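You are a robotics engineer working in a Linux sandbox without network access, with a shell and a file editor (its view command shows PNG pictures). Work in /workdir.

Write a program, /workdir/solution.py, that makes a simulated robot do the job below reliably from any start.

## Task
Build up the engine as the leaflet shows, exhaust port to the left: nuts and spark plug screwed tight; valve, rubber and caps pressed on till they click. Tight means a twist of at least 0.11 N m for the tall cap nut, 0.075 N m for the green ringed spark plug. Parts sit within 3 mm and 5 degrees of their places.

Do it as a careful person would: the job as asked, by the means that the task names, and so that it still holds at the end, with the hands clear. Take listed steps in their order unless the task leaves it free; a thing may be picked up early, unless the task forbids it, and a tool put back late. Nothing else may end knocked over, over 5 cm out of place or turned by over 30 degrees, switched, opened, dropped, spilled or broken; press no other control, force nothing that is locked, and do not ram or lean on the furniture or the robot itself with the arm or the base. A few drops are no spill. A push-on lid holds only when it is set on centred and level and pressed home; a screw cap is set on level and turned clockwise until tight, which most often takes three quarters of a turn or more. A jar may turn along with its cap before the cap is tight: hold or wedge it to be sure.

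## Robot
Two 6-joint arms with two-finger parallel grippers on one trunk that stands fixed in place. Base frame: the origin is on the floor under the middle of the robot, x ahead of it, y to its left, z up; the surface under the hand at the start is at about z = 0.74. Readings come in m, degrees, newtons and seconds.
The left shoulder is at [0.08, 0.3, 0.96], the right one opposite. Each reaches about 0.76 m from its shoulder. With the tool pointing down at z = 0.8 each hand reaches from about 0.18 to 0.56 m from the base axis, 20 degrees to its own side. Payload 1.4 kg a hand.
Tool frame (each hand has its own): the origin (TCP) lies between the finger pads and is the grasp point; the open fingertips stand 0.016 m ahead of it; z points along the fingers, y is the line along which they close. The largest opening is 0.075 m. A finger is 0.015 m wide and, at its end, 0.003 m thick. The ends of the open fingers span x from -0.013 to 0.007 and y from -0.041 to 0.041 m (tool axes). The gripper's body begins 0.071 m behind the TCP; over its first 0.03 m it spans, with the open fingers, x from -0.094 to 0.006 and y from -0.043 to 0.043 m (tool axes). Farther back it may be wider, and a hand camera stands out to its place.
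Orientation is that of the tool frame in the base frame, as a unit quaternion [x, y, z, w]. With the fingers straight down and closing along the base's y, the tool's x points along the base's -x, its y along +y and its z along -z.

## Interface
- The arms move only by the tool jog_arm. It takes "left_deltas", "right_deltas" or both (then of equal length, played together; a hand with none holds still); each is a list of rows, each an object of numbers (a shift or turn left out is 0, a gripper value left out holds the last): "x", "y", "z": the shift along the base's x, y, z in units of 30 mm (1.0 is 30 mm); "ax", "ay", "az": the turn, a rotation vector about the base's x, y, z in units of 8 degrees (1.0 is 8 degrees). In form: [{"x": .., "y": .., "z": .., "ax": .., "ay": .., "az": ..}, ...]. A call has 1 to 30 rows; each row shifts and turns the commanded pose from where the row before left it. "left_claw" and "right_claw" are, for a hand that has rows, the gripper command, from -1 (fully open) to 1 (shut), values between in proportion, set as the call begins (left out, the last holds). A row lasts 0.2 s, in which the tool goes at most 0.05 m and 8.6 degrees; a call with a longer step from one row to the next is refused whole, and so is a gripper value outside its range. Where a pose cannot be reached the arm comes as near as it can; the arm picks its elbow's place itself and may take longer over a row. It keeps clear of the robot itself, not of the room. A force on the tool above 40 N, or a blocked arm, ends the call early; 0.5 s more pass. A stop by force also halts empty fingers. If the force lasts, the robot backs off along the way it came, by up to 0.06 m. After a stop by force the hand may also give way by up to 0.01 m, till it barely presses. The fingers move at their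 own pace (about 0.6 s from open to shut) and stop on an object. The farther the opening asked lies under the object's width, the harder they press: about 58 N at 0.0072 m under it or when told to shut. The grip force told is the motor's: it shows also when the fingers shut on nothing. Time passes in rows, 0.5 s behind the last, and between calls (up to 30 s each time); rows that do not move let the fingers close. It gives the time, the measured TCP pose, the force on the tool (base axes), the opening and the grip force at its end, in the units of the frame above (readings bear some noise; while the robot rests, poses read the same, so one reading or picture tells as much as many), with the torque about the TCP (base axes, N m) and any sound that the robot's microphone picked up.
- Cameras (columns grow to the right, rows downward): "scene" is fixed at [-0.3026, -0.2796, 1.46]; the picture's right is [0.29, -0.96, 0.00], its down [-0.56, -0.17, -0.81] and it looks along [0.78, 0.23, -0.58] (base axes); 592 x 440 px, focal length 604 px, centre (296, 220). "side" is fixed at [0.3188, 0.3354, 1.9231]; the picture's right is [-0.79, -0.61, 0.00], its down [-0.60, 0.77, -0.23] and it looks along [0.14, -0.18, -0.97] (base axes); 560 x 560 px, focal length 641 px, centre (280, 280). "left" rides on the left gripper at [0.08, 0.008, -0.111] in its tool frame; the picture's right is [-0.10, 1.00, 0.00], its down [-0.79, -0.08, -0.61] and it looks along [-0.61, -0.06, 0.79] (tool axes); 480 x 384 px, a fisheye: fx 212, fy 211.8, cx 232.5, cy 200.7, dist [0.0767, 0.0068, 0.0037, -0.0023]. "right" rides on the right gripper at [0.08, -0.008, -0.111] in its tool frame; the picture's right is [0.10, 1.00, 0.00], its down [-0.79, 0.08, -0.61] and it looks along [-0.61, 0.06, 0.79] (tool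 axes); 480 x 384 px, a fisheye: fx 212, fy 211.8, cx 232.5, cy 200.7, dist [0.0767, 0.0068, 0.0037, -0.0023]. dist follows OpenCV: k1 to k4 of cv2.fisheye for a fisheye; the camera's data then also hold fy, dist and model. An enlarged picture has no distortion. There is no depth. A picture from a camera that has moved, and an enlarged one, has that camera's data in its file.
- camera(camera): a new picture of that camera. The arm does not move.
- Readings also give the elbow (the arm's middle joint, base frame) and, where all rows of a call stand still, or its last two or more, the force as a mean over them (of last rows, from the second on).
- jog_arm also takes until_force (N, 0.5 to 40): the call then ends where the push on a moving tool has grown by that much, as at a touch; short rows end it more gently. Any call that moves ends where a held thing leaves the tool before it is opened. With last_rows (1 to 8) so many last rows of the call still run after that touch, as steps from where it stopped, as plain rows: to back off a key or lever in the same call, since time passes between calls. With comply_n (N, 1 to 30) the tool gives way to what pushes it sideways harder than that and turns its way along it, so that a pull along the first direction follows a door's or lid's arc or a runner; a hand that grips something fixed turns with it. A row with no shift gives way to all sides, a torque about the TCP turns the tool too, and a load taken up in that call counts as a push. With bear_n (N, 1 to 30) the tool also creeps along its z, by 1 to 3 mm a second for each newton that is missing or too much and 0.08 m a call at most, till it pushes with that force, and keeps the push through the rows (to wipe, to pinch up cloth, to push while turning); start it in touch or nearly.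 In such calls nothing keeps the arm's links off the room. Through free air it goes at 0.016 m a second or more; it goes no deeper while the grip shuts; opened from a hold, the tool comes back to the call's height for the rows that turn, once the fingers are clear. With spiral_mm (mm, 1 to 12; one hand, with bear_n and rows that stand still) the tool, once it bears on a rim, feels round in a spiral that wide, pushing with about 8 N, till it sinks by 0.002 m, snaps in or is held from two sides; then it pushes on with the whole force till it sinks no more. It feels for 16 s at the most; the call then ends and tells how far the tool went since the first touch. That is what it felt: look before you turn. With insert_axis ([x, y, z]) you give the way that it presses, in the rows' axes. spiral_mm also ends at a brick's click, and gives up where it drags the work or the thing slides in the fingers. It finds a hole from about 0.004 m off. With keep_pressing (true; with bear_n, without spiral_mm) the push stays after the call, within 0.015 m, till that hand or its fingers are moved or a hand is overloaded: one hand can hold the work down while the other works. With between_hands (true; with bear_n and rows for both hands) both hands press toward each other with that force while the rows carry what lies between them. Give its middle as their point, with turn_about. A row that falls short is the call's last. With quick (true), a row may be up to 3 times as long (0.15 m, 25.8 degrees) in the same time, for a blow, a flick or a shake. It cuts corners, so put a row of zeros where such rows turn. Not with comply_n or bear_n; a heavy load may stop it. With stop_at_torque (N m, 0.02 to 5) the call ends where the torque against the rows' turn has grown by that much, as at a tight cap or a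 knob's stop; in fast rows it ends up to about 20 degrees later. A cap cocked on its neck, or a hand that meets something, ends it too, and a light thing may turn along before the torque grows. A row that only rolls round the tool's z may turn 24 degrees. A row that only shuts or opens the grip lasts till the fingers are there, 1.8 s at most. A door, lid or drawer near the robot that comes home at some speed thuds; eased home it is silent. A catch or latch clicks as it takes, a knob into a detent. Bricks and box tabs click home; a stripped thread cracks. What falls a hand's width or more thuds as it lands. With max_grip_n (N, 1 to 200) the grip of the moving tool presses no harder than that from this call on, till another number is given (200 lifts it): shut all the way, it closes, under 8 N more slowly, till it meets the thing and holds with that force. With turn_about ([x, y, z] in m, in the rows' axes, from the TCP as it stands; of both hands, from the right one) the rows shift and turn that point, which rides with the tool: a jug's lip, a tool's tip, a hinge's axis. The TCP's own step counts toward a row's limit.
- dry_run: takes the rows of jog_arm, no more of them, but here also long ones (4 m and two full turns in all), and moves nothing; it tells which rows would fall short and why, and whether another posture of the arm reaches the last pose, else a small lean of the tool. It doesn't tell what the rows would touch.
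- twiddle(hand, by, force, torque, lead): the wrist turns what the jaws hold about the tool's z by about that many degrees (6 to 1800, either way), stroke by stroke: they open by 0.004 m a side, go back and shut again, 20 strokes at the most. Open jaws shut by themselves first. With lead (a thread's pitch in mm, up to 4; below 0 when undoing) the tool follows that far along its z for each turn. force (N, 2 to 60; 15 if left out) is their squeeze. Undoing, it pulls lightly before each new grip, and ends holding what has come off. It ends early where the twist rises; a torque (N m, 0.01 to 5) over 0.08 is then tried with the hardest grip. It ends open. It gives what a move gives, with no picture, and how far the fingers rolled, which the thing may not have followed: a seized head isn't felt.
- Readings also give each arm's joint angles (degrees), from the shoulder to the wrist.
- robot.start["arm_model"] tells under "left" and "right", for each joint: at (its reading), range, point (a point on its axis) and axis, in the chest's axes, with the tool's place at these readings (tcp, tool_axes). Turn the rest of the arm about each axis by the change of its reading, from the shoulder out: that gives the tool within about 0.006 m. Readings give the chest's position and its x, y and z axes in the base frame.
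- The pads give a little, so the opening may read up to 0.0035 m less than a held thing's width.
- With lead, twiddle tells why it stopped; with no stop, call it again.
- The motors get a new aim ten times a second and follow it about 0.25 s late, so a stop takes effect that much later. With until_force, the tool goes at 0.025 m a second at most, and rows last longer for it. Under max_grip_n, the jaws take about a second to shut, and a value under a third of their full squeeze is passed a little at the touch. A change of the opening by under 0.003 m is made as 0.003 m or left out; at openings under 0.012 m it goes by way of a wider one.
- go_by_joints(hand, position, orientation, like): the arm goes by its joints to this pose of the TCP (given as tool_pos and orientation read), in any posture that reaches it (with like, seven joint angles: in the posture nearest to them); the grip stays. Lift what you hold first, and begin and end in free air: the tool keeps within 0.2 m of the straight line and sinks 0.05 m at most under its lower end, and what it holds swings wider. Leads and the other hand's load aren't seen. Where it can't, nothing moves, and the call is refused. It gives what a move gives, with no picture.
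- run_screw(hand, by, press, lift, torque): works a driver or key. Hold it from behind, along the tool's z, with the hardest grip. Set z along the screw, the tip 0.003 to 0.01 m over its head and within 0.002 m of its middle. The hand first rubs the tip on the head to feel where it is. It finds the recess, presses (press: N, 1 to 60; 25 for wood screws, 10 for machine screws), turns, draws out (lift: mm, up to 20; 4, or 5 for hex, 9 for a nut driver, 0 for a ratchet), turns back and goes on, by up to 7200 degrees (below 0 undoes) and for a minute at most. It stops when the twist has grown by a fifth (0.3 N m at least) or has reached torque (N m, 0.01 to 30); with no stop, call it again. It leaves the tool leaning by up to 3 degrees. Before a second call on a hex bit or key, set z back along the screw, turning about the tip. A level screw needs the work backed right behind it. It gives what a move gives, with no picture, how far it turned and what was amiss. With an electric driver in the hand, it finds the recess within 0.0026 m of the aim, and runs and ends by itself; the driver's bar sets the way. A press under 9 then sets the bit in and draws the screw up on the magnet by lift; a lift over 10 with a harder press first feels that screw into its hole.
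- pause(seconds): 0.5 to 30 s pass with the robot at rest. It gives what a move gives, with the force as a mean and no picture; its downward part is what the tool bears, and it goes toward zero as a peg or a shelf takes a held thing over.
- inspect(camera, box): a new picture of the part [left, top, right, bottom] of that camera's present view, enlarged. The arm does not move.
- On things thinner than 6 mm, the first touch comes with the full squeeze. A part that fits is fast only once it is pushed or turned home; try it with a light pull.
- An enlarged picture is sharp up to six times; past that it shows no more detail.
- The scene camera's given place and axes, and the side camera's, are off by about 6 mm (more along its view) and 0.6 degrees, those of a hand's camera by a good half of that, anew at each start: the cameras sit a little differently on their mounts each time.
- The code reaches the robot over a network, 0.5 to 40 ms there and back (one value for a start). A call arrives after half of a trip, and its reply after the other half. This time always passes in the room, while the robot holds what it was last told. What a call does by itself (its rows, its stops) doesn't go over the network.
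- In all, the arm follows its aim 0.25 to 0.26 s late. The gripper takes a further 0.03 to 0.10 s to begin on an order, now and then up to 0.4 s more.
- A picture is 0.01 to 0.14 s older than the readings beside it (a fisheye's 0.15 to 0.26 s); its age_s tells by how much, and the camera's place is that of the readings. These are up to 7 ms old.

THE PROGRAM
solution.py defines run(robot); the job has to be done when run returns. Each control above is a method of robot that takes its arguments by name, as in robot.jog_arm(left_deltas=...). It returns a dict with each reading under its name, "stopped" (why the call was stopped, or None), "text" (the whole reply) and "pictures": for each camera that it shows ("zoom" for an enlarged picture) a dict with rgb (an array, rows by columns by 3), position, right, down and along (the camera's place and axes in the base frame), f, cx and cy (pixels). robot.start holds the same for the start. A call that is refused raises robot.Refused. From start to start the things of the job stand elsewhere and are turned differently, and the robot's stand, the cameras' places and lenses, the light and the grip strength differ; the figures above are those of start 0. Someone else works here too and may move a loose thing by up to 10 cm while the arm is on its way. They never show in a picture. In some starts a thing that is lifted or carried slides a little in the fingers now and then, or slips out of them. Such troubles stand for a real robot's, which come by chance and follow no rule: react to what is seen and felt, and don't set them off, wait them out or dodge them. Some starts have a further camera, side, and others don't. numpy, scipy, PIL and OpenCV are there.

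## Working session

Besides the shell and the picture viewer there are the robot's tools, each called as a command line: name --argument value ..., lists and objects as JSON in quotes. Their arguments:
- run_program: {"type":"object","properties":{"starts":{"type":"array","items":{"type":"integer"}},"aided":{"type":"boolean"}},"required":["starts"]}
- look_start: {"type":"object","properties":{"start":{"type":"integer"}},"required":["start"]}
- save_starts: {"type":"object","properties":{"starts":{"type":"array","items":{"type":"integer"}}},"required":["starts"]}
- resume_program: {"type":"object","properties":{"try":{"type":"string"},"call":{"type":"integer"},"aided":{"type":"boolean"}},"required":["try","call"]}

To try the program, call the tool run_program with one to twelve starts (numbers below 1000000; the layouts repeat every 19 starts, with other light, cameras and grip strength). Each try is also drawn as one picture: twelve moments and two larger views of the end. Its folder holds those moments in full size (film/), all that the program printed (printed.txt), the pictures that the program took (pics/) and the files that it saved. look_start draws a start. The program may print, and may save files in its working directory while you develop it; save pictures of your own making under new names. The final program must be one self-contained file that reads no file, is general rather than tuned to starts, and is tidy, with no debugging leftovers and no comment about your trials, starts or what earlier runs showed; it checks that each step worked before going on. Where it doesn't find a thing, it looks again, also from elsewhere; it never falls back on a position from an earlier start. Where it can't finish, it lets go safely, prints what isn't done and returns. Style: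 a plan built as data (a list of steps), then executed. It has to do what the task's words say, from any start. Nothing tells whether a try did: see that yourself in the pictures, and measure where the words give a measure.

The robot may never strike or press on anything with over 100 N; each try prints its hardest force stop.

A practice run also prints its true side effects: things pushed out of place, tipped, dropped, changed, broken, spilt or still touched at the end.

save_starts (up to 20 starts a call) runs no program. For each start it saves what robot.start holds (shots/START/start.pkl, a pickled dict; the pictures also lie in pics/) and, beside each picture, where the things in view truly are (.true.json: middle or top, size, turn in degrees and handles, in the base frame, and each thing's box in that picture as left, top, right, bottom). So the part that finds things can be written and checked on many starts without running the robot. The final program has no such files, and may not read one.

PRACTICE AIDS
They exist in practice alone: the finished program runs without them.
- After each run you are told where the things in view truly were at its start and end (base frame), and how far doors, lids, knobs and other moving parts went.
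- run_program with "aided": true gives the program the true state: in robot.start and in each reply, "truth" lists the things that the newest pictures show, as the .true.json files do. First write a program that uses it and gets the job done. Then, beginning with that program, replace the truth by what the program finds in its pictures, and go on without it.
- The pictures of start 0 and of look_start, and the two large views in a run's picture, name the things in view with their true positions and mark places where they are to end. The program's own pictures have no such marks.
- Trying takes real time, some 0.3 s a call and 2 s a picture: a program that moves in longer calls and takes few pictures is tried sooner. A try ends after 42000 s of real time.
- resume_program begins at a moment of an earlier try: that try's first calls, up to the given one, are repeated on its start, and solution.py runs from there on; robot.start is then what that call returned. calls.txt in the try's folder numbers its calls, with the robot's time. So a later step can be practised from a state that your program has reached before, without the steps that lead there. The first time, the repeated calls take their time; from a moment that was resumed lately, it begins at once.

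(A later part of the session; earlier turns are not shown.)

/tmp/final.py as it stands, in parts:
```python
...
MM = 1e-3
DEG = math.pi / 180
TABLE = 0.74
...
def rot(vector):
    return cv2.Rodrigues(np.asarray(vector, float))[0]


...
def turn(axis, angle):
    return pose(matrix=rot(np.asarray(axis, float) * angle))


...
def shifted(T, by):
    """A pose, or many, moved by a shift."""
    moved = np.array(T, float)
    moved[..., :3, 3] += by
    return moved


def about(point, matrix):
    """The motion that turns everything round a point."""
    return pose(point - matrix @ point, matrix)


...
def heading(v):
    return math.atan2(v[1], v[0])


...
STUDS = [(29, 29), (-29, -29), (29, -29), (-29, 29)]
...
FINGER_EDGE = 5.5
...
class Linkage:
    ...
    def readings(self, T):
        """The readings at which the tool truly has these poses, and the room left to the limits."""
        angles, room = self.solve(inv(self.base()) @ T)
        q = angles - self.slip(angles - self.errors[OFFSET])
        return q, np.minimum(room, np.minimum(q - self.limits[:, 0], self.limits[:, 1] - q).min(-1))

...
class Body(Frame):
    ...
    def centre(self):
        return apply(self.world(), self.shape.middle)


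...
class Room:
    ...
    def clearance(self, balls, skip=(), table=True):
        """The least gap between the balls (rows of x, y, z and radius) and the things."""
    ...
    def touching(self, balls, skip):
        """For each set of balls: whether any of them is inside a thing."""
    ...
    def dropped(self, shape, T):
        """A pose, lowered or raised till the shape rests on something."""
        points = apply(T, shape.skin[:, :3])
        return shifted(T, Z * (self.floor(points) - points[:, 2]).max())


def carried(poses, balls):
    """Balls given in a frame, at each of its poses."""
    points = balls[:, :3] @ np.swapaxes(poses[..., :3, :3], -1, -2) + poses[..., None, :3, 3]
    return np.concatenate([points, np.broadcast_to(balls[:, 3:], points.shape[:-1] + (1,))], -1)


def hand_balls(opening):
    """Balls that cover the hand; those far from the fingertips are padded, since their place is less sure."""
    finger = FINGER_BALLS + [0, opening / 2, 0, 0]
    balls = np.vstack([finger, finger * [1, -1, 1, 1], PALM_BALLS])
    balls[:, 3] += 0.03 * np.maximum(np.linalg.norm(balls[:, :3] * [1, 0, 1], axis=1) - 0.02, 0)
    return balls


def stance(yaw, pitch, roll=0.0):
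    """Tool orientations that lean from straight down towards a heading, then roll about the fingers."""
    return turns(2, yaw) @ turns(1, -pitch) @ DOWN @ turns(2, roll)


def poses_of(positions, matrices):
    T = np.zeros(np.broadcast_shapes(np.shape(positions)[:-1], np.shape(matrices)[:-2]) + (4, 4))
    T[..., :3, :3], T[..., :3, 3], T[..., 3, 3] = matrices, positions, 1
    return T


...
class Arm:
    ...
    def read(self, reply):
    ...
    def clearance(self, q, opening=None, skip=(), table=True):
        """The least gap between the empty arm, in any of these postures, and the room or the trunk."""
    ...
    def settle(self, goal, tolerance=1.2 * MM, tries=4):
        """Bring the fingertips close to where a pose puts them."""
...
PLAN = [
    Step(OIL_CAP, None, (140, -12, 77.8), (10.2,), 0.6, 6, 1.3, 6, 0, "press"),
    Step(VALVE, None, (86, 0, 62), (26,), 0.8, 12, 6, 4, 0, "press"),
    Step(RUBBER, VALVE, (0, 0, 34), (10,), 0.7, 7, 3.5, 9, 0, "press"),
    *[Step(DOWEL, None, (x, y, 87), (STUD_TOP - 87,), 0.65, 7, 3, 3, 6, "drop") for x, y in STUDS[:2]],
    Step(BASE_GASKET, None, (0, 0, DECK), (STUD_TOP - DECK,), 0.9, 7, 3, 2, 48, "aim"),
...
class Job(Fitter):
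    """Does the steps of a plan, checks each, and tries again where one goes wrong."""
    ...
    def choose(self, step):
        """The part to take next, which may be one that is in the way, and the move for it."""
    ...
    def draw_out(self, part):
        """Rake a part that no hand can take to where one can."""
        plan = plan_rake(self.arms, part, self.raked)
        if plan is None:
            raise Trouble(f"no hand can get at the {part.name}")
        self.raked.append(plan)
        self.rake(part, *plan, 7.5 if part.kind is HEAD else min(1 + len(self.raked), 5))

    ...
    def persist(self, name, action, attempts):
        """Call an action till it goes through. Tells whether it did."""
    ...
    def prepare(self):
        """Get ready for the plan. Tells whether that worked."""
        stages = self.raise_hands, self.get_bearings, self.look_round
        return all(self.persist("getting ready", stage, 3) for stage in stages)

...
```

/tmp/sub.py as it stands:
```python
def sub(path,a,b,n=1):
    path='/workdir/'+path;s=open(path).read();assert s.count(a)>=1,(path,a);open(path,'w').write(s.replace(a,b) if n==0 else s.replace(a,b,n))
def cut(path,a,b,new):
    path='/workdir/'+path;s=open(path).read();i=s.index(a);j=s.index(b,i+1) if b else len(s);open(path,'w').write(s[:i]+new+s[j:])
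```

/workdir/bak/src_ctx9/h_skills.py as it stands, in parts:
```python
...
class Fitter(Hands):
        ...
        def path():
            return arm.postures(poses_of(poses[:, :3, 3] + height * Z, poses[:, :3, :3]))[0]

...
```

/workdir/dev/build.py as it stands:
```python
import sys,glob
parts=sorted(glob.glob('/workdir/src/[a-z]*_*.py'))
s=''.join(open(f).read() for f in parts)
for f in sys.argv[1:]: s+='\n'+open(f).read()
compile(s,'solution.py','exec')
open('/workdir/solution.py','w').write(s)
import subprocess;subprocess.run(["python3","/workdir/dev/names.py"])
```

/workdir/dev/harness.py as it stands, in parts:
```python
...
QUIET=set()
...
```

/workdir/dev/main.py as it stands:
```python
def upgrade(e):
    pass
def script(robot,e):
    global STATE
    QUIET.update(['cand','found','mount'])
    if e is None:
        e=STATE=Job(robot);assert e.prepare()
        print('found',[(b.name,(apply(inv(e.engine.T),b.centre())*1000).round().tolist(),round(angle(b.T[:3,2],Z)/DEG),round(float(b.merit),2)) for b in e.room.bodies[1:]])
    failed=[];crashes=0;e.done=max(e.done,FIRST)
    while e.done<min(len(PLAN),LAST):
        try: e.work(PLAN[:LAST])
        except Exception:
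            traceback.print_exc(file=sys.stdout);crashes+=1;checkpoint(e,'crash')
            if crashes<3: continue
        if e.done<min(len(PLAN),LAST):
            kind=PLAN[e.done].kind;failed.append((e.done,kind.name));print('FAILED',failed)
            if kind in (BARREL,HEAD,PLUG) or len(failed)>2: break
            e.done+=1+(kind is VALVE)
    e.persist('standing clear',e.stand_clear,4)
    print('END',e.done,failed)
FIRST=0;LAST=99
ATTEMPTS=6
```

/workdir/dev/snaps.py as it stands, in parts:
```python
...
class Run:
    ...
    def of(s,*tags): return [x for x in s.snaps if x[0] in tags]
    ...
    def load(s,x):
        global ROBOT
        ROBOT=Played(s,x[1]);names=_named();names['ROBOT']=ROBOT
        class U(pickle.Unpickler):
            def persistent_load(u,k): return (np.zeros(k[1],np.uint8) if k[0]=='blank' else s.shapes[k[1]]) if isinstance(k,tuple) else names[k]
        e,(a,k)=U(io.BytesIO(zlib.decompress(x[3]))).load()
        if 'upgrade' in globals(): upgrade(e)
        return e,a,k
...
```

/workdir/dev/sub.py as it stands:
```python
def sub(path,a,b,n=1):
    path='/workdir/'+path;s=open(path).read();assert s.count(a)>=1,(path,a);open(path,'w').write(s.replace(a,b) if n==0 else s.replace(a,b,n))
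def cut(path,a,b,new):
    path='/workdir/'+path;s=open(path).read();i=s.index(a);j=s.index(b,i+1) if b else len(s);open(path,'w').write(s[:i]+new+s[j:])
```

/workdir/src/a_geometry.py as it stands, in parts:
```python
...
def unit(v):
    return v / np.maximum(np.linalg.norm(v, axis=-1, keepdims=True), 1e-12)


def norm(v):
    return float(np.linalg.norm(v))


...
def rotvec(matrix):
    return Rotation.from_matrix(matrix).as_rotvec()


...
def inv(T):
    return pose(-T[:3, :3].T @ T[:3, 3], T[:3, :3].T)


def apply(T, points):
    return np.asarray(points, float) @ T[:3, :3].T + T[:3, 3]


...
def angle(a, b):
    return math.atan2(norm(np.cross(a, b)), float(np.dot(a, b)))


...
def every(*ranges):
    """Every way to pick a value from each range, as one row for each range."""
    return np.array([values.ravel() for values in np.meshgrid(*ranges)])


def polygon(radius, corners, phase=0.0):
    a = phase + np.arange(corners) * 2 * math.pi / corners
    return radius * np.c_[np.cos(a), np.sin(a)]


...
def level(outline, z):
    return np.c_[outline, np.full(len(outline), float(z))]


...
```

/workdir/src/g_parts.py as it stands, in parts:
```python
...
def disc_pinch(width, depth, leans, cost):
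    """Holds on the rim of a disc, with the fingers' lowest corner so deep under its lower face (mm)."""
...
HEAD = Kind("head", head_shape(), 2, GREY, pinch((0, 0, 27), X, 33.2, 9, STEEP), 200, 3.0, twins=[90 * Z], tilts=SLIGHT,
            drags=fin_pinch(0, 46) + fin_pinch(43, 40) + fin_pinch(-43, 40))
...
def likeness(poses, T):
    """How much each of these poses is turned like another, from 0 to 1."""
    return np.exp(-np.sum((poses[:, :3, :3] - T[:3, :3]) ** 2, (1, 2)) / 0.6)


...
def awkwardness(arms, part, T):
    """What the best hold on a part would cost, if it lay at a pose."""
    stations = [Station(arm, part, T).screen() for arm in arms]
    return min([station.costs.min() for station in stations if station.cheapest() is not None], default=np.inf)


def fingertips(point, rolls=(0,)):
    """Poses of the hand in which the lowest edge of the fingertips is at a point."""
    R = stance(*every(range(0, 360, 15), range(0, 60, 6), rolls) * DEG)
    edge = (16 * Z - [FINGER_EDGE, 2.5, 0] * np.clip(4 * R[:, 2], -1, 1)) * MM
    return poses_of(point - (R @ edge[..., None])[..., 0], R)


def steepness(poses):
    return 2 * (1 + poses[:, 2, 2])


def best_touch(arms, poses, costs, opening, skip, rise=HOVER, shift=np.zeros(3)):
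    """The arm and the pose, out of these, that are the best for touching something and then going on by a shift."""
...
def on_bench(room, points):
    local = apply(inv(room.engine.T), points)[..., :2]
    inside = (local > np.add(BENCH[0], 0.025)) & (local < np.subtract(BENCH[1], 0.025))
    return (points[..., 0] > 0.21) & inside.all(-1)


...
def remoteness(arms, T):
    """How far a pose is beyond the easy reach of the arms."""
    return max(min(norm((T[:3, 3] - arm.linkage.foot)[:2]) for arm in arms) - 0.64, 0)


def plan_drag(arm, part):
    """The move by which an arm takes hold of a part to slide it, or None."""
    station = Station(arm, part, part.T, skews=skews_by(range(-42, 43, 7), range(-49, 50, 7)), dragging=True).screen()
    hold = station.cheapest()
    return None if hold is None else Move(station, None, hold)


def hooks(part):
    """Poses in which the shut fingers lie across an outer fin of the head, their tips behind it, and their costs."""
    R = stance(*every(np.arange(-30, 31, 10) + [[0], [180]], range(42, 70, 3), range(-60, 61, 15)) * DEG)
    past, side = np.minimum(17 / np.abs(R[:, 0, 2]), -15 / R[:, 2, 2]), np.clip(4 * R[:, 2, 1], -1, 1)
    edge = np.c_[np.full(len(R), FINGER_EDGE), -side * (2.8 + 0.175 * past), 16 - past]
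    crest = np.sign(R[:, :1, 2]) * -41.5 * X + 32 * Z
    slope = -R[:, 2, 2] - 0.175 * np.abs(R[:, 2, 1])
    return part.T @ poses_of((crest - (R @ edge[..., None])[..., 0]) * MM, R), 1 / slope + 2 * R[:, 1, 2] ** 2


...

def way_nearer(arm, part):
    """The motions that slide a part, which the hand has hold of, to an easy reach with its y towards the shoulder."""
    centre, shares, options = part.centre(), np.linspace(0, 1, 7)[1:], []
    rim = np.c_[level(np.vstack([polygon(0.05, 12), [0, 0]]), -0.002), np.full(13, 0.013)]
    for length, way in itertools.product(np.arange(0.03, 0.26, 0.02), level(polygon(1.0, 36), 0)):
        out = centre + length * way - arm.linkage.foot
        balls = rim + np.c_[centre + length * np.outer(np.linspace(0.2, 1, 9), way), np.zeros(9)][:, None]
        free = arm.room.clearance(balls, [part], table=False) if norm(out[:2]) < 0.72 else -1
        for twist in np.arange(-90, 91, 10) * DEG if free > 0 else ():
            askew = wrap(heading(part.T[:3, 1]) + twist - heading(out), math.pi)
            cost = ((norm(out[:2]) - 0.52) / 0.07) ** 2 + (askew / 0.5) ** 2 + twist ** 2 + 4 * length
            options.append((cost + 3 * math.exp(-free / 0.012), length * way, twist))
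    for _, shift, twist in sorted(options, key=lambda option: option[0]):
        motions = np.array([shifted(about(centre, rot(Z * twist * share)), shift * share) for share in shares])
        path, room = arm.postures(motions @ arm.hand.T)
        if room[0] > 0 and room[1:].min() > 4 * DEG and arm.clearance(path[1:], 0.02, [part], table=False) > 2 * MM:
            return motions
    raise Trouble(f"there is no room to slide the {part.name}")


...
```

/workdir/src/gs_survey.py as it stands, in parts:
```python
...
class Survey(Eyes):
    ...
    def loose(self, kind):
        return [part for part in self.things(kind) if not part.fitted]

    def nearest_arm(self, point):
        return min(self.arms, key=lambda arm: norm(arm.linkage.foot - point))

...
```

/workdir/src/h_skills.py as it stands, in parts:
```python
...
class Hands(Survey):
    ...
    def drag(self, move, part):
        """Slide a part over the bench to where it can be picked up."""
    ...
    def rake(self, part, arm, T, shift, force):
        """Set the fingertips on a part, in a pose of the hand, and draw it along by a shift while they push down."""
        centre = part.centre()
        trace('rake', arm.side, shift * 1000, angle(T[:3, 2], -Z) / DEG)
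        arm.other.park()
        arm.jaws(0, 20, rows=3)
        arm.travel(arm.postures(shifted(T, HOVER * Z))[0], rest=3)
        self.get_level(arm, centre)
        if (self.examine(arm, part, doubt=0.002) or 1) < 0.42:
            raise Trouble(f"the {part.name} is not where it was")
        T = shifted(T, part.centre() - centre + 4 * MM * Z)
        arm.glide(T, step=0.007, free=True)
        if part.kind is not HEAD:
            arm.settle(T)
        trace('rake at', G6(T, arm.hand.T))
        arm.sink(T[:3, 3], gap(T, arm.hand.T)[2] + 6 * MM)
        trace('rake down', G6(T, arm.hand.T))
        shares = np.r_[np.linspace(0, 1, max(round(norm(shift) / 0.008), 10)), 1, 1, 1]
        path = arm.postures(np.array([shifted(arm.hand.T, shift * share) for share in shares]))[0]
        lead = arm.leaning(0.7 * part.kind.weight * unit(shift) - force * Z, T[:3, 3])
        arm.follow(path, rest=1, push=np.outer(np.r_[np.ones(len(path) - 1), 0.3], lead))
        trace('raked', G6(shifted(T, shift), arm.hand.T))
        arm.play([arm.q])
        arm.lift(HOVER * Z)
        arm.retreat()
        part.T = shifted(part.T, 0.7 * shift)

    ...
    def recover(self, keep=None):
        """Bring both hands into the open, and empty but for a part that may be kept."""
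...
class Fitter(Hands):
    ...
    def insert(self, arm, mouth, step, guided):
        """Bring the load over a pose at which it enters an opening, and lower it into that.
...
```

```bash
cd /workdir/dev; cat > t111.py <<'E'
exec(open('snaps.py').read())
for run in ('089_start144','089_start125','089_start100'):
    R=Run(run);e,a,kw=R.load(R.of('moves')[0])
    part=e.loose(HEAD)[0];arm=e.nearest_arm(part.centre());print(run,part.T[:3,3].round(3),heading(part.T[:3,0])/DEG)
    Hs=[];meta=[]
    for x,end in ((0,46),(43,40),(-43,40)):
      for overlap,height in itertools.product((8,11),(13.5,17)):
        for lean in range(48,66):
            H=disc_pinch(3,-height,[lean],0)[0][0]
            Hs.append(shifted(turn(Z,math.pi/2)@H,np.array([x,overlap-end,0])*MM));meta.append((x,overlap,height,lean))
    Hs=np.array(Hs);meta=np.array(meta)
    sk=list(itertools.product(range(-28,29,4),range(-36,37,4)));S=np.array([about(.012*Z,rot(np.array([a,0,b])*DEG)) for a,b in sk])
    T=part.T@HEAD.spins[:,None,None]@Hs[None,:,None]@S[None,None]
    q,room=arm.linkage.readings(T.reshape(-1,4,4));T=T.reshape(-1,4,4)
    idx=np.array(np.unravel_index(np.arange(len(T)),(2,len(Hs),len(S)))).T
    cam=carried(T,hand_balls(.017)[-1:])[:,0];low=(cam[:,2]-cam[:,3]-TABLE)*1000
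    for least,rm in ((0,2),(-4,2),(-8,2),(-4,0),(-8,0)):
        k=np.flatnonzero((low>least)&(room>rm*DEG));k=k[np.argsort(abs(T[k,2,1]))];n=0
        for i in k[:400]:
            c=max(arm.clearance(q[i][None],o,table=False) for o in (.012,.017))
            if c>0:
                print('  cam>',least,'room>',rm,meta[idx[i,1]],sk[idx[i,2]],'tilt %.2f room %.1f low %.1f clear %.1f'%(T[i,2,1],room[i]/DEG,low[i],c*1000),(q[i]/DEG).round());n+=1
                if n>1: break
E
python3 t111.py 2>&1 | tail -50
```

```text
089_start144 [0.8  0.22 0.74] 95.13045067452326
  cam> 0 room> 2 [-43.   8.  17.  59.] (24, 28) tilt 0.19 room 3.3 low 1.6 clear 1.2 [ -1.  82.  35.   7. 106.  29.]
  cam> 0 room> 2 [-43.   8.  17.  61.] (28, 32) tilt 0.23 room 3.3 low 0.1 clear 0.9 [  0.  82.  35.   7. 110.  34.]
  cam> -8 room> 0 [-43.   8.  17.  59.] (28, 20) tilt 0.04 room 0.6 low -5.8 clear 1.3 [  1.  84.  30.   9. 112.  22.]
089_start125 [0.8  0.22 0.74] 95.20126281859825
  cam> 0 room> 2 [-43.   8.  17.  57.] (24, 24) tilt 0.12 room 2.1 low 3.1 clear 1.1 [ -0.  82.  33.  10. 107.  25.]
  cam> 0 room> 2 [-43.  11.  17.  58.] (24, 24) tilt 0.13 room 2.3 low 0.7 clear 1.1 [ -0.  82.  33.   9. 107.  25.]
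  cam> -8 room> 2 [-43.   8.  17.  58.] (28, 16) tilt -0.02 room 2.2 low -6.2 clear 0.2 [  2.  82.  33.   7. 112.  19.]
  cam> -4 room> 0 [-43.   8.  17.  58.] (28, 20) tilt 0.03 room 1.3 low -3.5 clear 1.3 [  1.  83.  31.  10. 112.  23.]
  cam> -8 room> 0 [-43.   8.  17.  58.] (28, 16) tilt -0.02 room 2.2 low -6.2 clear 0.2 [  2.  82.  33.   7. 112.  19.]
  cam> -8 room> 0 [-43.    8.   13.5  58. ] (28, 20) tilt 0.03 room 1.2 low -7.0 clear 1.0 [  1.  83.  31.   9. 112.  23.]
089_start100 [0.76 0.13 0.74] 80.8294076660423
  cam> 0 room> 2 [43.  8. 17. 55.] (-4, -4) tilt -0.02 room 2.1 low 3.2 clear 0.7 [-20.  83.  33.  13.  77. -13.]
  cam> 0 room> 2 [43.  8. 17. 56.] (-4, -4) tilt -0.02 room 4.5 low 0.5 clear 0.4 [-20.  81.  36.  10.  77. -13.]
  cam> -4 room> 2 [-43.   8.  17.  57.] (20, 12) tilt -0.01 room 5.1 low -2.9 clear 3.4 [ -6.  81.  37.  10. 113.  12.]
  cam> -4 room> 2 [-43.  11.  17.  57.] (20, 12) tilt -0.01 room 2.8 low -2.9 clear 3.4 [ -6.  82.  34.  12. 113.  12.]
  cam> -8 room> 2 [-43.   8.  17.  58.] (20, 12) tilt -0.01 room 7.4 low -5.5 clear 3.4 [ -6.  80.  40.   7. 113.  12.]
  cam> -8 room> 2 [-43.  11.  17.  58.] (20, 12) tilt -0.01 room 5.1 low -5.5 clear 3.4 [ -6.  81.  37.   9. 113.  12.]
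  cam> -4 room> 0 [ 0.  8. 17. 50.] (0, 0) tilt 0.00 room 0.5 low 17.0 clear 1.4 [-15.  82.  30.  21.  86.  -6.]
  cam> -4 room> 0 [ 0.  8. 17. 50.] (4, 4) tilt 0.01 room 0.8 low 17.0 clear 1.5 [-14.  82.  30.  20.  90.  -1.]
  cam> -8 room> 0 [ 0.  8. 17. 50.] (0, 0) tilt 0.00 room 0.5 low 17.0 clear 1.4 [-15.  82.  30.  21.  86.  -6.]
  cam> -8 room> 0 [-43.  11.  17.  58.] (20, 12) tilt -0.01 room 5.1 low -5.5 clear 3.4 [ -6.  81.  37.   9. 113.  12.]
```

```bash
cd /workdir; cat > /tmp/e3.py <<'E'
import sys;sys.path.insert(0,'/workdir/dev')
from sub import *
s=open('src/g_parts.py').read()
a=s.index('def hooks(part):');b=s.index('def way_nearer(')
s=s[:a]+'''def fin_hooks(part):
    """Poses in which the shut fingers lie across an outer fin of the head, their tips behind it, and their costs."""
    R = stance(*every(np.arange(-30, 31, 10) + [[0], [180]], range(42, 70, 3), range(-60, 61, 15)) * DEG)
    past, side = np.minimum(17 / np.abs(R[:, 0, 2]), -15 / R[:, 2, 2]), np.clip(4 * R[:, 2, 1], -1, 1)
    edge = np.c_[np.full(len(R), FINGER_EDGE), -side * (2.8 + 0.175 * past), 16 - past]
    crest = np.sign(R[:, :1, 2]) * -41.5 * X + 32 * Z
    slope = -R[:, 2, 2] - 0.175 * np.abs(R[:, 2, 1])
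    return part.T @ poses_of((crest - (R @ edge[..., None])[..., 0]) * MM, R), 1 / slope + 2 * R[:, 1, 2] ** 2


def hole_hooks(room, part):
    """Poses in which a corner of the shut fingertips is over one of the head's stud holes, and their costs."""
    R = stance(*every(range(0, 360, 6), range(42, 70, 3), range(-60, 61, 10)) * DEG)
    poses = np.concatenate([on_tips(np.array([x, y, 12]) * MM, R[R[:, 1, 2] * y < 0]) for x, y in STUDS])
    poses = part.T @ shifted(poses, 1.5 * MM * unit(poses[:, :3, 2] * [1, 1, 0]))
    poses = poses[~room.touching(carried(shifted(poses, 3 * MM * Z), hand_balls(0.005)), [])]
    return poses, -1 / poses[:, 2, 2] + 2 * poses[:, 2, 1] ** 2


def best_rake(arms, part, tried, poses, costs, lengths, ways):
    """The best of these poses with its arm, and the best shift of these lengths and ways; or None."""
    room, skin, options = arms[0].room, carried(part.T, part.shape.skin), []
    if not len(poses) or best_touch(arms, poses, costs, 0.0, [part])[0] is None:
        return None
    least = min(room.clearance(skin + [0, 0, MM, 0], [part], table=False), MM) - MM
    for length, way in itertools.product(lengths, ways):
        passed = skin + np.outer(np.linspace(0.2, 1, 5), np.r_[length * way, 0])[:, None] + [0, 0, MM, 0]
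        T = room.dropped(part.shape, shifted(part.T, length * way))
        if room.clearance(passed, [part], table=False) > least and on_bench(room, T[:3, 3]):
            free = room.clearance(passed[-1], [part], table=False)
            cost = min(awkwardness(arms, part, T), 9) + 3 * math.exp(-free / 0.01) + 60 * remoteness(arms, T)
            cost += sum(math.exp(-(angle(way, shift) / 0.3) ** 2) for _, _, shift in tried)
            options.append((cost + 20 * length, length * way))
    for _, shift in sorted(options, key=lambda option: option[0]):
        backward = np.where((poses[:, :3, 2] @ shift < 0) | (part.kind is not HEAD), 0, np.inf)
        arm, T = best_touch(arms, poses, costs + backward, 0.0, [part], shift=shift)
        if arm is not None:
            return arm, T, shift
    return None


def plan_rake(arms, part, tried):
    """The arm and the pose that rest the fingertips on a part, and the shift that takes it into the open; or None.

    The head is too heavy for that. It is drawn by a fin, or by a hole if no fin can be hooked or squarely pinched.
    Poses and shifts like those that have been tried are the less likely to help."""
    ways = level(polygon(1.0, 24), 0)
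    if part.kind is not HEAD:
        top = carried(part.T, part.shape.skin)[:, 2].max()
        poses = fingertips(np.r_[part.centre()[:2], top], range(-90, 91, 30))
        costs = steepness(poses) + abs(poses[:, 2, 1]) + sum(likeness(poses, T) for _, T, _ in tried)
        return best_rake(arms, part, tried, poses, costs, (0.015, 0.025, 0.035, 0.05), ways)
    lengths, across = np.arange(0.025, 0.16, 0.01), np.abs(ways @ part.T[:3, 0])
    plan = best_rake(arms, part, tried, *fin_hooks(part), lengths, ways[across > 0.85])
    drags = filter(None, (plan_drag(arm, part) for arm in arms))
    if plan or any(norm(rotvec(drag.skew[:3, :3])) < 17 * DEG for drag in drags):
        return plan
    return best_rake(arms, part, tried, *hole_hooks(arms[0].room, part), lengths[:6], ways[across < 0.75])


'''+s[b:]
open('src/g_parts.py','w').write(s)
sub('src/g_parts.py','''def fingertips(point, rolls=(0,)):
    """Poses of the hand in which the lowest edge of the fingertips is at a point."""
    R = stance(*every(range(0, 360, 15), range(0, 60, 6), rolls) * DEG)
    edge = (16 * Z - [FINGER_EDGE, 2.5, 0] * np.clip(4 * R[:, 2], -1, 1)) * MM
    return poses_of(point - (R @ edge[..., None])[..., 0], R)
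''','''def on_tips(point, R):
    """The poses of the hand, turned in these ways, in which the lowest edge of the fingertips is at a point."""
    edge = (16 * Z - [FINGER_EDGE, 2.5, 0] * np.clip(4 * R[:, 2], -1, 1)) * MM
    return poses_of(point - (R @ edge[..., None])[..., 0], R)


def fingertips(point, rolls=(0,)):
    """Poses of the hand for touching a point from above."""
    return on_tips(point, stance(*every(range(0, 360, 15), range(0, 60, 6), rolls) * DEG))
''')
sub('src/g_parts.py','''    centre, shares, options = part.centre(), np.linspace(0, 1, 7)[1:], []
    rim = np.c_[level(np.vstack([polygon(0.05, 12), [0, 0]]), -0.002), np.full(13, 0.013)]
''','''    centre, shares, options = part.centre(), np.linspace(0, 1, 7)[1:], []
    rim = np.c_[level(np.vstack([polygon(0.05, 12), [0, 0]]), TABLE + 0.014 - centre[2]), np.full(13, 0.013)]
''')
sub('src/h_skills.py','''        if part.kind is not HEAD:
            arm.settle(T)
''','''        arm.settle(T, tries=6)
''')
E
python3 /tmp/e3.py; grep -n "^STUDS" src/*.py; grep -n "def shifted" -A6 src/a_geometry.py; cd dev; cat > t112.py <<'E'
exec(open('snaps.py').read())
import time,resource
for run in sys.argv[1:]:
    R=Run(run)
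    for x in R.of('moves')[:1]+R.of('moves')[-1:]:
        e,a,kw=R.load(x);part=e.loose(HEAD)[0];t=time.time()
        P,c=hole_hooks(e.room,part);t1=time.time()-t
        plan=plan_rake(e.arms,part,[])
        print(run,x[1],part.T[:3,3].round(3),round(heading(part.T[:3,0])/DEG),len(P),'%.0f %.0fs'%(t1,time.time()-t),end=' ')
        if plan:
            arm,T,shift=plan;L=inv(part.T)@T;q,room=arm.linkage.readings(T);b=carried(T,hand_balls(0))
            print(arm.side,'tip',(apply(L,.016*Z)*1000).round(),'lean %.0f tilt %.2f head %.0f room %.1f low %.1f'%(angle(T[:3,2],-Z)/DEG,T[2,1],heading(L[:3,2])/DEG,room/DEG,((b[:,2]-b[:,3]).min()-TABLE)*1000),(shift*1000).round())
        else: print(None)
print(resource.getrusage(0).ru_maxrss/1000)
E
python3 t112.py 089_start144 089_start125 089_start100 089_start76 089_start138 2>&1 | tail -20
```

```text
src/b_shapes.py:3:STUDS = [(29, 29), (-29, -29), (29, -29), (-29, 29)]
65:def shifted(T, by):
66-    """A pose, or many, moved by a shift."""
67-    moved = np.array(T, float)
68-    moved[..., :3, 3] += by
69-    return moved
70-
71-
089_start144 113 [0.8  0.22 0.74] 95 6120 2 26s left tip [24. 28. 17.] lean 60 tilt 0.66 head -132 room 9.9 low 11.3 [-72. -19.   0.]
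089_start144 193 [0.81 0.23 0.74] 104 6312 3 29s left tip [24. 28. 17.] lean 60 tilt 0.66 head -132 room 14.3 low 11.3 [-72. -19.   0.]
089_start125 102 [0.8  0.22 0.74] 95 5967 3 28s left tip [25. 26. 17.] lean 57 tilt 0.54 head -126 room 7.9 low 10.1 [-72. -19.   0.]
089_start125 170 [0.8  0.22 0.74] 94 6009 2 26s left tip [25. 26. 17.] lean 57 tilt 0.54 head -126 room 6.4 low 10.1 [-72. -19.   0.]
089_start100 97 [0.76 0.13 0.74] 81 4537 3 26s left tip [-33.  26.  17.] lean 57 tilt 0.64 head -120 room 15.2 low 11.8 [-72. -19.   0.]
089_start100 165 [0.81 0.12 0.74] 86 4831 2 5s None
089_start76 110 [0.8  0.24 0.74] 110 4942 2 26s left tip [24. 27. 17.] lean 57 tilt 0.64 head -132 room 17.7 low 11.8 [-75.   0.   0.]
089_start76 159 [0.8  0.24 0.74] 110 4928 2 27s left tip [24. 28. 16.] lean 54 tilt 0.62 head -138 room 12.9 low 11.8 [-75.   0.   0.]
089_start138 100 [0.76 0.13 0.74] 81 4645 3 28s left tip [-33.  26.  17.] lean 57 tilt 0.64 head -120 room 14.7 low 11.8 [-72. -19.   0.]
089_start138 100 [0.76 0.13 0.74] 81 4645 3 28s left tip [-33.  26.  17.] lean 57 tilt 0.64 head -120 room 14.7 low 11.8 [-72. -19.   0.]
388.048
```

```bash
cd /workdir; cat > /tmp/e4.py <<'E'
import sys;sys.path.insert(0,'/workdir/dev')
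from sub import *
sub('src/g_parts.py','''def hole_hooks(room, part):''','''def hole_hooks(arms, part):''')
sub('src/g_parts.py','''    R = stance(*every(range(0, 360, 6), range(42, 70, 3), range(-60, 61, 10)) * DEG)
''','''    R = stance(*every(np.arange(-48, 49, 6) + [[90], [270]], range(42, 70, 3), range(-60, 61, 10)) * DEG)
''')
sub('src/g_parts.py','''    poses = poses[~room.touching(carried(shifted(poses, 3 * MM * Z), hand_balls(0.005)), [])]
''','''    poses = poses[np.max([arm.linkage.readings(poses)[1] for arm in arms], 0) > 0]
    balls = hand_balls(0.005)
    poses = poses[~arms[0].room.touching(carried(shifted(poses, 3 * MM * Z), balls[balls[:, 2] > -0.045]), [])]
''')
sub('src/g_parts.py','''    return poses, -1 / poses[:, 2, 2] + 2 * poses[:, 2, 1] ** 2
''','''    return poses, -1 / poses[:, 2, 2] + 2 * poses[:, 2, 1] ** 2 + 2 * (poses[:, :3, 2] @ part.T[:3, 0]) ** 2
''')
sub('src/g_parts.py','hole_hooks(arms[0].room, part)','hole_hooks(arms, part)')
E
python3 /tmp/e4.py; cd dev; sed -i 's/hole_hooks(e.room,part)/hole_hooks(e.arms,part)/; s/R.of(.moves.)\[:1\]+R.of(.moves.)\[-1:\]/R.of("moves")[:1]/' t112.py; python3 t112.py 089_start144 089_start100 2>&1 | tail; cat > x4.py <<'E'
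def script(robot,e):
    global STATE
    QUIET.update(['cand','found','mount'])
    e=STATE=Job(robot);assert e.prepare()
    step=PLAN[8];e.done=8;e.part=None;e.raked=[];e.tried=[]
    def go():
        e.recover()
        for _ in range(4):
            part,move=e.choose(step)
            print('AT',(part.T[:3,3]*1000).round(),round(heading(part.T[:3,0])/DEG))
            if move is None: e.draw_out(part);continue
            if not move.drag: print('TAKEABLE',part.T[:3,3]);return
            try: e.drag(move,part)
            except Trouble:
                holds = part.kind.holds
                part.shunned = part.shunned + np.exp(-np.sum((holds - holds[move.hold]) ** 2, (1, 2)) / 0.15)
                raise
            if remoteness(e.arms,part.T)<0.06: print('NEAR',part.T[:3,3]);return
    print('END',e.persist('head',go,3))
E
python3 build.py harness.py main.py x4.py
```

```text
089_start144 113 [0.8  0.22 0.74] 95 629 0 26s left tip [25. 26. 17.] lean 57 tilt 0.54 head -126 room 4.9 low 10.1 [-72. -19.   0.]
089_start100 97 [0.76 0.13 0.74] 81 958 0 27s left tip [31. 24. 17.] lean 54 tilt -0.52 head -90 room 9.2 low 11.8 [-72. -19.   0.]
128.868
undefined SNAP in restore
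unused __getattr__
unused pack
```

run_program --starts '[144,125,106,138,100,76]'

```text
start 144: the program ran to its end; ended at 209 s after 125 calls; force stops 0; side effects: none; picture: runs/090_start144/film.png
truly, at the start (base frame, m): base gasket middle [0.545, 0.182, 0.755], turned -135.0 degrees; copper head gasket middle [0.631, 0.266, 0.755], turned -135.0 degrees; finned barrel middle [0.638, 0.054, 0.777], turned 82.0 degrees; cylinder head middle [0.807, 0.23, 0.756], turned -84.0 degrees; hollow dowel middle [0.443, 0.21, 0.748], turned -46.0 degrees; hollow dowel middle [0.26, -0.03, 0.756], turned -85.0 degrees; thick washer middle [0.412, 0.118, 0.756], turned -135.0 degrees; thick washer middle [0.377, 0.083, 0.756], turned -135.0 degrees; thick washer middle [0.342, 0.047, 0.756], turned -135.0 degrees; thick washer middle [0.306, 0.012, 0.756], turned -135.0 degrees; tall cap nut middle [0.461, 0.061, 0.754], turned 119.0 degrees; tall cap nut middle [0.354, 0.139, 0.747], turned -13.0 degrees; tall cap nut middle [0.374, -0.022, 0.754], turned -112.0 degrees; tall cap nut middle [0.23, -0.099, 0.747], turned 80.0 degrees; green ringed spark plug middle [0.29, -0.294, 0.791], turned -121.0 degrees; plug cap middle [0.276, -0.196, 0.75], turned -126.0 degrees
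truly, at the end (base frame, m): base gasket middle [0.545, 0.182, 0.755], turned -135.0 degrees; copper head gasket middle [0.631, 0.266, 0.755], turned -135.0 degrees; finned barrel middle [0.638, 0.054, 0.777], turned 82.0 degrees; cylinder head middle [0.738, 0.222, 0.756], turned -82.0 degrees; hollow dowel middle [0.443, 0.21, 0.748], turned -46.0 degrees; hollow dowel middle [0.26, -0.03, 0.756], turned -85.0 degrees; thick washer middle [0.412, 0.118, 0.756], turned -135.0 degrees; thick washer middle [0.377, 0.083, 0.756], turned -135.0 degrees; thick washer middle [0.342, 0.047, 0.756], turned -135.0 degrees; thick washer middle [0.306, 0.012, 0.756], turned -135.0 degrees; tall cap nut middle [0.461, 0.061, 0.754], turned 119.0 degrees; tall cap nut middle [0.354, 0.139, 0.747], turned -13.0 degrees; tall cap nut middle [0.374, -0.022, 0.754], turned -112.0 degrees; tall cap nut middle [0.23, -0.099, 0.747], turned 80.0 degrees; green ringed spark plug middle [0.29, -0.294, 0.791], turned -121.0 degrees; plug cap middle [0.276, -0.196, 0.75], turned -126.0 degrees
TAKEABLE [0.73 0.21 0.74]
END True

start 125: the program ran to its end; ended at 257 s after 137 calls; force stops 0; side effects: none; picture: runs/090_start125/film.png
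truly, at the start (base frame, m): base gasket middle [0.545, 0.182, 0.755], turned -135.0 degrees; copper head gasket middle [0.631, 0.266, 0.755], turned -135.0 degrees; finned barrel middle [0.638, 0.054, 0.777], turned 82.0 degrees; cylinder head middle [0.807, 0.23, 0.756], turned -84.0 degrees; hollow dowel middle [0.443, 0.21, 0.748], turned -46.0 degrees; hollow dowel middle [0.26, -0.03, 0.756], turned -85.0 degrees; thick washer middle [0.412, 0.118, 0.756], turned -135.0 degrees; thick washer middle [0.377, 0.083, 0.756], turned -135.0 degrees; thick washer middle [0.342, 0.047, 0.756], turned -135.0 degrees; thick washer middle [0.306, 0.012, 0.756], turned -135.0 degrees; tall cap nut middle [0.461, 0.061, 0.754], turned 119.0 degrees; tall cap nut middle [0.354, 0.139, 0.747], turned -13.0 degrees; tall cap nut middle [0.374, -0.022, 0.754], turned -112.0 degrees; tall cap nut middle [0.23, -0.099, 0.747], turned 80.0 degrees; green ringed spark plug middle [0.29, -0.294, 0.791], turned -121.0 degrees; plug cap middle [0.276, -0.196, 0.75], turned -126.0 degrees
truly, at the end (base frame, m): base gasket middle [0.545, 0.182, 0.755], turned -134.0 degrees; copper head gasket middle [0.628, 0.268, 0.755], turned -134.0 degrees; finned barrel middle [0.638, 0.054, 0.777], turned 82.0 degrees; cylinder head middle [0.736, 0.329, 0.756], turned -75.0 degrees; hollow dowel middle [0.443, 0.21, 0.748], turned -46.0 degrees; hollow dowel middle [0.26, -0.03, 0.756], turned -85.0 degrees; thick washer middle [0.412, 0.118, 0.756], turned -135.0 degrees; thick washer middle [0.377, 0.083, 0.756], turned -135.0 degrees; thick washer middle [0.342, 0.047, 0.756], turned -135.0 degrees; thick washer middle [0.306, 0.012, 0.756], turned -135.0 degrees; tall cap nut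 middle [0.461, 0.061, 0.754], turned 119.0 degrees; tall cap nut middle [0.354, 0.139, 0.747], turned -13.0 degrees; tall cap nut middle [0.374, -0.022, 0.754], turned -112.0 degrees; tall cap nut middle [0.23, -0.099, 0.747], turned 80.0 degrees; green ringed spark plug middle [0.29, -0.294, 0.791], turned -121.0 degrees; plug cap middle [0.276, -0.196, 0.75], turned -126.0 degrees
TAKEABLE [0.73 0.32 0.74]
END True

start 106: the program ran to its end; ended at 340 s after 176 calls; force stops 0; side effects: none; picture: runs/090_start106/film.png
truly, at the start (base frame, m): base gasket middle [0.545, 0.182, 0.755], turned -135.0 degrees; copper head gasket middle [0.631, 0.266, 0.755], turned -135.0 degrees; finned barrel middle [0.638, 0.054, 0.777], turned 82.0 degrees; cylinder head middle [0.807, 0.23, 0.756], turned -84.0 degrees; hollow dowel middle [0.443, 0.21, 0.748], turned -46.0 degrees; hollow dowel middle [0.26, -0.03, 0.756], turned -85.0 degrees; thick washer middle [0.412, 0.118, 0.756], turned -135.0 degrees; thick washer middle [0.377, 0.083, 0.756], turned -135.0 degrees; thick washer middle [0.342, 0.047, 0.756], turned -135.0 degrees; thick washer middle [0.306, 0.012, 0.756], turned -135.0 degrees; tall cap nut middle [0.461, 0.061, 0.754], turned 119.0 degrees; tall cap nut middle [0.354, 0.139, 0.747], turned -13.0 degrees; tall cap nut middle [0.374, -0.022, 0.754], turned -112.0 degrees; tall cap nut middle [0.23, -0.099, 0.747], turned 80.0 degrees; green ringed spark plug middle [0.29, -0.294, 0.791], turned -121.0 degrees; plug cap middle [0.276, -0.196, 0.75], turned -126.0 degrees
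truly, at the end (base frame, m): base gasket middle [0.545, 0.182, 0.755], turned -135.0 degrees; copper head gasket middle [0.631, 0.266, 0.755], turned -135.0 degrees; finned barrel middle [0.638, 0.054, 0.777], turned 82.0 degrees; cylinder head middle [0.709, 0.352, 0.756], turned -69.0 degrees; hollow dowel middle [0.443, 0.21, 0.748], turned -46.0 degrees; hollow dowel middle [0.26, -0.03, 0.756], turned -85.0 degrees; thick washer middle [0.412, 0.118, 0.756], turned -135.0 degrees; thick washer middle [0.377, 0.083, 0.756], turned -135.0 degrees; thick washer middle [0.342, 0.047, 0.756], turned -135.0 degrees; thick washer middle [0.306, 0.012, 0.756], turned -135.0 degrees; tall cap nut middle [0.461, 0.061, 0.754], turned 119.0 degrees; tall cap nut middle [0.354, 0.139, 0.747], turned -13.0 degrees; tall cap nut middle [0.374, -0.022, 0.754], turned -112.0 degrees; tall cap nut middle [0.23, -0.099, 0.747], turned 80.0 degrees; green ringed spark plug middle [0.29, -0.294, 0.791], turned -121.0 degrees; plug cap middle [0.276, -0.196, 0.75], turned -126.0 degrees
TAKEABLE [0.7  0.34 0.74]
END True

start 138: the program ran to its end; ended at 222 s after 132 calls; force stops 0; side effects: none; picture: runs/090_start138/film.png
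truly, at the start (base frame, m): base gasket middle [0.587, 0.174, 0.755], turned -144.0 degrees; copper head gasket middle [0.684, 0.245, 0.755], turned -144.0 degrees; finned barrel middle [0.633, -0.012, 0.777], turned -121.0 degrees; cylinder head middle [0.759, 0.124, 0.756], turned 81.0 degrees; hollow dowel middle [0.257, -0.061, 0.748], turned -103.0 degrees; hollow dowel middle [0.55, -0.25, 0.748], turned 63.0 degrees; thick washer middle [0.448, 0.083, 0.756], turned -135.0 degrees; thick washer middle [0.412, 0.047, 0.756], turned -135.0 degrees; thick washer middle [0.377, 0.012, 0.756], turned -135.0 degrees; thick washer middle [0.342, -0.023, 0.756], turned -135.0 degrees; tall cap nut middle [0.513, 0.073, 0.754], turned 154.0 degrees; tall cap nut middle [0.483, -0.014, 0.747], turned -33.0 degrees; tall cap nut middle [0.329, 0.041, 0.747], turned -77.0 degrees; tall cap nut middle [0.384, -0.076, 0.754], turned -83.0 degrees; green ringed spark plug middle [0.502, -0.309, 0.75], turned -168.0 degrees; plug cap middle [0.213, -0.22, 0.75], turned -144.0 degrees
truly, at the end (base frame, m): base gasket middle [0.587, 0.174, 0.755], turned -144.0 degrees; copper head gasket middle [0.684, 0.245, 0.755], turned -144.0 degrees; finned barrel middle [0.633, -0.012, 0.777], turned -121.0 degrees; cylinder head middle [0.696, 0.119, 0.756], turned 87.0 degrees; hollow dowel middle [0.257, -0.061, 0.748], turned -103.0 degrees; hollow dowel middle [0.55, -0.25, 0.748], turned 63.0 degrees; thick washer middle [0.448, 0.083, 0.756], turned -135.0 degrees; thick washer middle [0.412, 0.047, 0.756], turned -135.0 degrees; thick washer middle [0.377, 0.012, 0.756], turned -135.0 degrees; thick washer middle [0.342, -0.023, 0.756], turned -135.0 degrees;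 tall cap nut middle [0.513, 0.073, 0.754], turned 154.0 degrees; tall cap nut middle [0.483, -0.014, 0.747], turned -33.0 degrees; tall cap nut middle [0.329, 0.041, 0.747], turned -77.0 degrees; tall cap nut middle [0.384, -0.076, 0.754], turned -83.0 degrees; green ringed spark plug middle [0.502, -0.309, 0.75], turned -168.0 degrees; plug cap middle [0.213, -0.22, 0.75], turned -144.0 degrees
TAKEABLE [0.7  0.12 0.74]
END True

start 100: the program ran to its end; ended at 316 s after 168 calls; force stops 0; side effects: none; picture: runs/090_start100/film.png
truly, at the start (base frame, m): base gasket middle [0.587, 0.174, 0.755], turned -144.0 degrees; copper head gasket middle [0.684, 0.245, 0.755], turned -144.0 degrees; finned barrel middle [0.633, -0.012, 0.777], turned -121.0 degrees; cylinder head middle [0.759, 0.124, 0.756], turned 81.0 degrees; hollow dowel middle [0.257, -0.061, 0.748], turned -103.0 degrees; hollow dowel middle [0.55, -0.25, 0.748], turned 63.0 degrees; thick washer middle [0.448, 0.083, 0.756], turned -135.0 degrees; thick washer middle [0.412, 0.047, 0.756], turned -135.0 degrees; thick washer middle [0.377, 0.012, 0.756], turned -135.0 degrees; thick washer middle [0.342, -0.023, 0.756], turned -135.0 degrees; tall cap nut middle [0.513, 0.073, 0.754], turned 154.0 degrees; tall cap nut middle [0.483, -0.014, 0.747], turned -33.0 degrees; tall cap nut middle [0.329, 0.041, 0.747], turned -77.0 degrees; tall cap nut middle [0.384, -0.076, 0.754], turned -83.0 degrees; green ringed spark plug middle [0.502, -0.309, 0.75], turned -168.0 degrees; plug cap middle [0.213, -0.22, 0.75], turned -144.0 degrees
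truly, at the end (base frame, m): base gasket middle [0.587, 0.174, 0.755], turned -144.0 degrees; copper head gasket middle [0.684, 0.245, 0.755], turned -144.0 degrees; finned barrel middle [0.633, -0.012, 0.777], turned -121.0 degrees; cylinder head middle [0.671, 0.093, 0.756], turned 75.0 degrees; hollow dowel middle [0.257, -0.061, 0.748], turned -103.0 degrees; hollow dowel middle [0.55, -0.25, 0.748], turned 63.0 degrees; thick washer middle [0.448, 0.083, 0.756], turned -135.0 degrees; thick washer middle [0.412, 0.047, 0.756], turned -135.0 degrees; thick washer middle [0.377, 0.012, 0.756], turned -135.0 degrees; thick washer middle [0.342, -0.023, 0.756], turned -135.0 degrees; tall cap nut middle [0.513, 0.073, 0.754], turned 154.0 degrees; tall cap nut middle [0.483, -0.014, 0.747], turned -33.0 degrees; tall cap nut middle [0.329, 0.041, 0.747], turned -77.0 degrees; tall cap nut middle [0.384, -0.076, 0.754], turned -83.0 degrees; green ringed spark plug middle [0.502, -0.309, 0.75], turned -168.0 degrees; plug cap middle [0.213, -0.22, 0.75], turned -144.0 degrees
NEAR [0.67 0.09 0.74]
END True

start 76: the program ran to its end; ended at 355 s after 195 calls; force stops 1, the hardest at 40 N; side effects: none; picture: runs/090_start76/film.png
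truly, at the start (base frame, m): base gasket middle [0.546, 0.226, 0.755], turned -135.0 degrees; copper head gasket middle [0.631, 0.312, 0.755], turned -135.0 degrees; finned barrel middle [0.677, 0.128, 0.777], turned -108.0 degrees; cylinder head middle [0.797, 0.244, 0.756], turned -70.0 degrees; hollow dowel middle [0.549, 0.329, 0.748], turned 131.0 degrees; thick washer middle [0.412, 0.118, 0.756], turned -135.0 degrees; thick washer middle [0.377, 0.083, 0.756], turned -135.0 degrees; thick washer middle [0.342, 0.047, 0.756], turned -135.0 degrees; thick washer middle [0.306, 0.012, 0.756], turned -135.0 degrees; tall cap nut middle [0.446, 0.052, 0.754], turned 167.0 degrees; tall cap nut middle [0.337, 0.097, 0.747], turned -22.0 degrees; tall cap nut middle [0.412, 0.011, 0.754], turned 81.0 degrees; tall cap nut middle [0.253, -0.034, 0.752], turned -47.0 degrees; green ringed spark plug middle [0.323, -0.139, 0.757], turned -135.0 degrees; plug cap middle [0.477, -0.206, 0.75], turned 31.0 degrees; reed valve middle [0.439, -0.369, 0.762], turned -157.0 degrees
truly, at the end (base frame, m): base gasket middle [0.546, 0.226, 0.755], turned -135.0 degrees; copper head gasket middle [0.631, 0.312, 0.755], turned -135.0 degrees; finned barrel middle [0.677, 0.128, 0.777], turned -108.0 degrees; cylinder head middle [0.741, 0.237, 0.756], turned -86.0 degrees; hollow dowel middle [0.549, 0.329, 0.748], turned 131.0 degrees; thick washer middle [0.412, 0.118, 0.756], turned -135.0 degrees; thick washer middle [0.377, 0.083, 0.756], turned -135.0 degrees; thick washer middle [0.342, 0.047, 0.756], turned -135.0 degrees; thick washer middle [0.306, 0.012, 0.756], turned -135.0 degrees; tall cap nut middle [0.446, 0.052, 0.754], turned 167.0 degrees; tall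 cap nut middle [0.337, 0.097, 0.747], turned -22.0 degrees; tall cap nut middle [0.412, 0.011, 0.754], turned 81.0 degrees; tall cap nut middle [0.253, -0.034, 0.752], turned -47.0 degrees; green ringed spark plug middle [0.323, -0.139, 0.757], turned -135.0 degrees; plug cap middle [0.477, -0.206, 0.75], turned 31.0 degrees; reed valve middle [0.439, -0.369, 0.762], turned -157.0 degrees
NEAR [0.75 0.24 0.74]
END True
```

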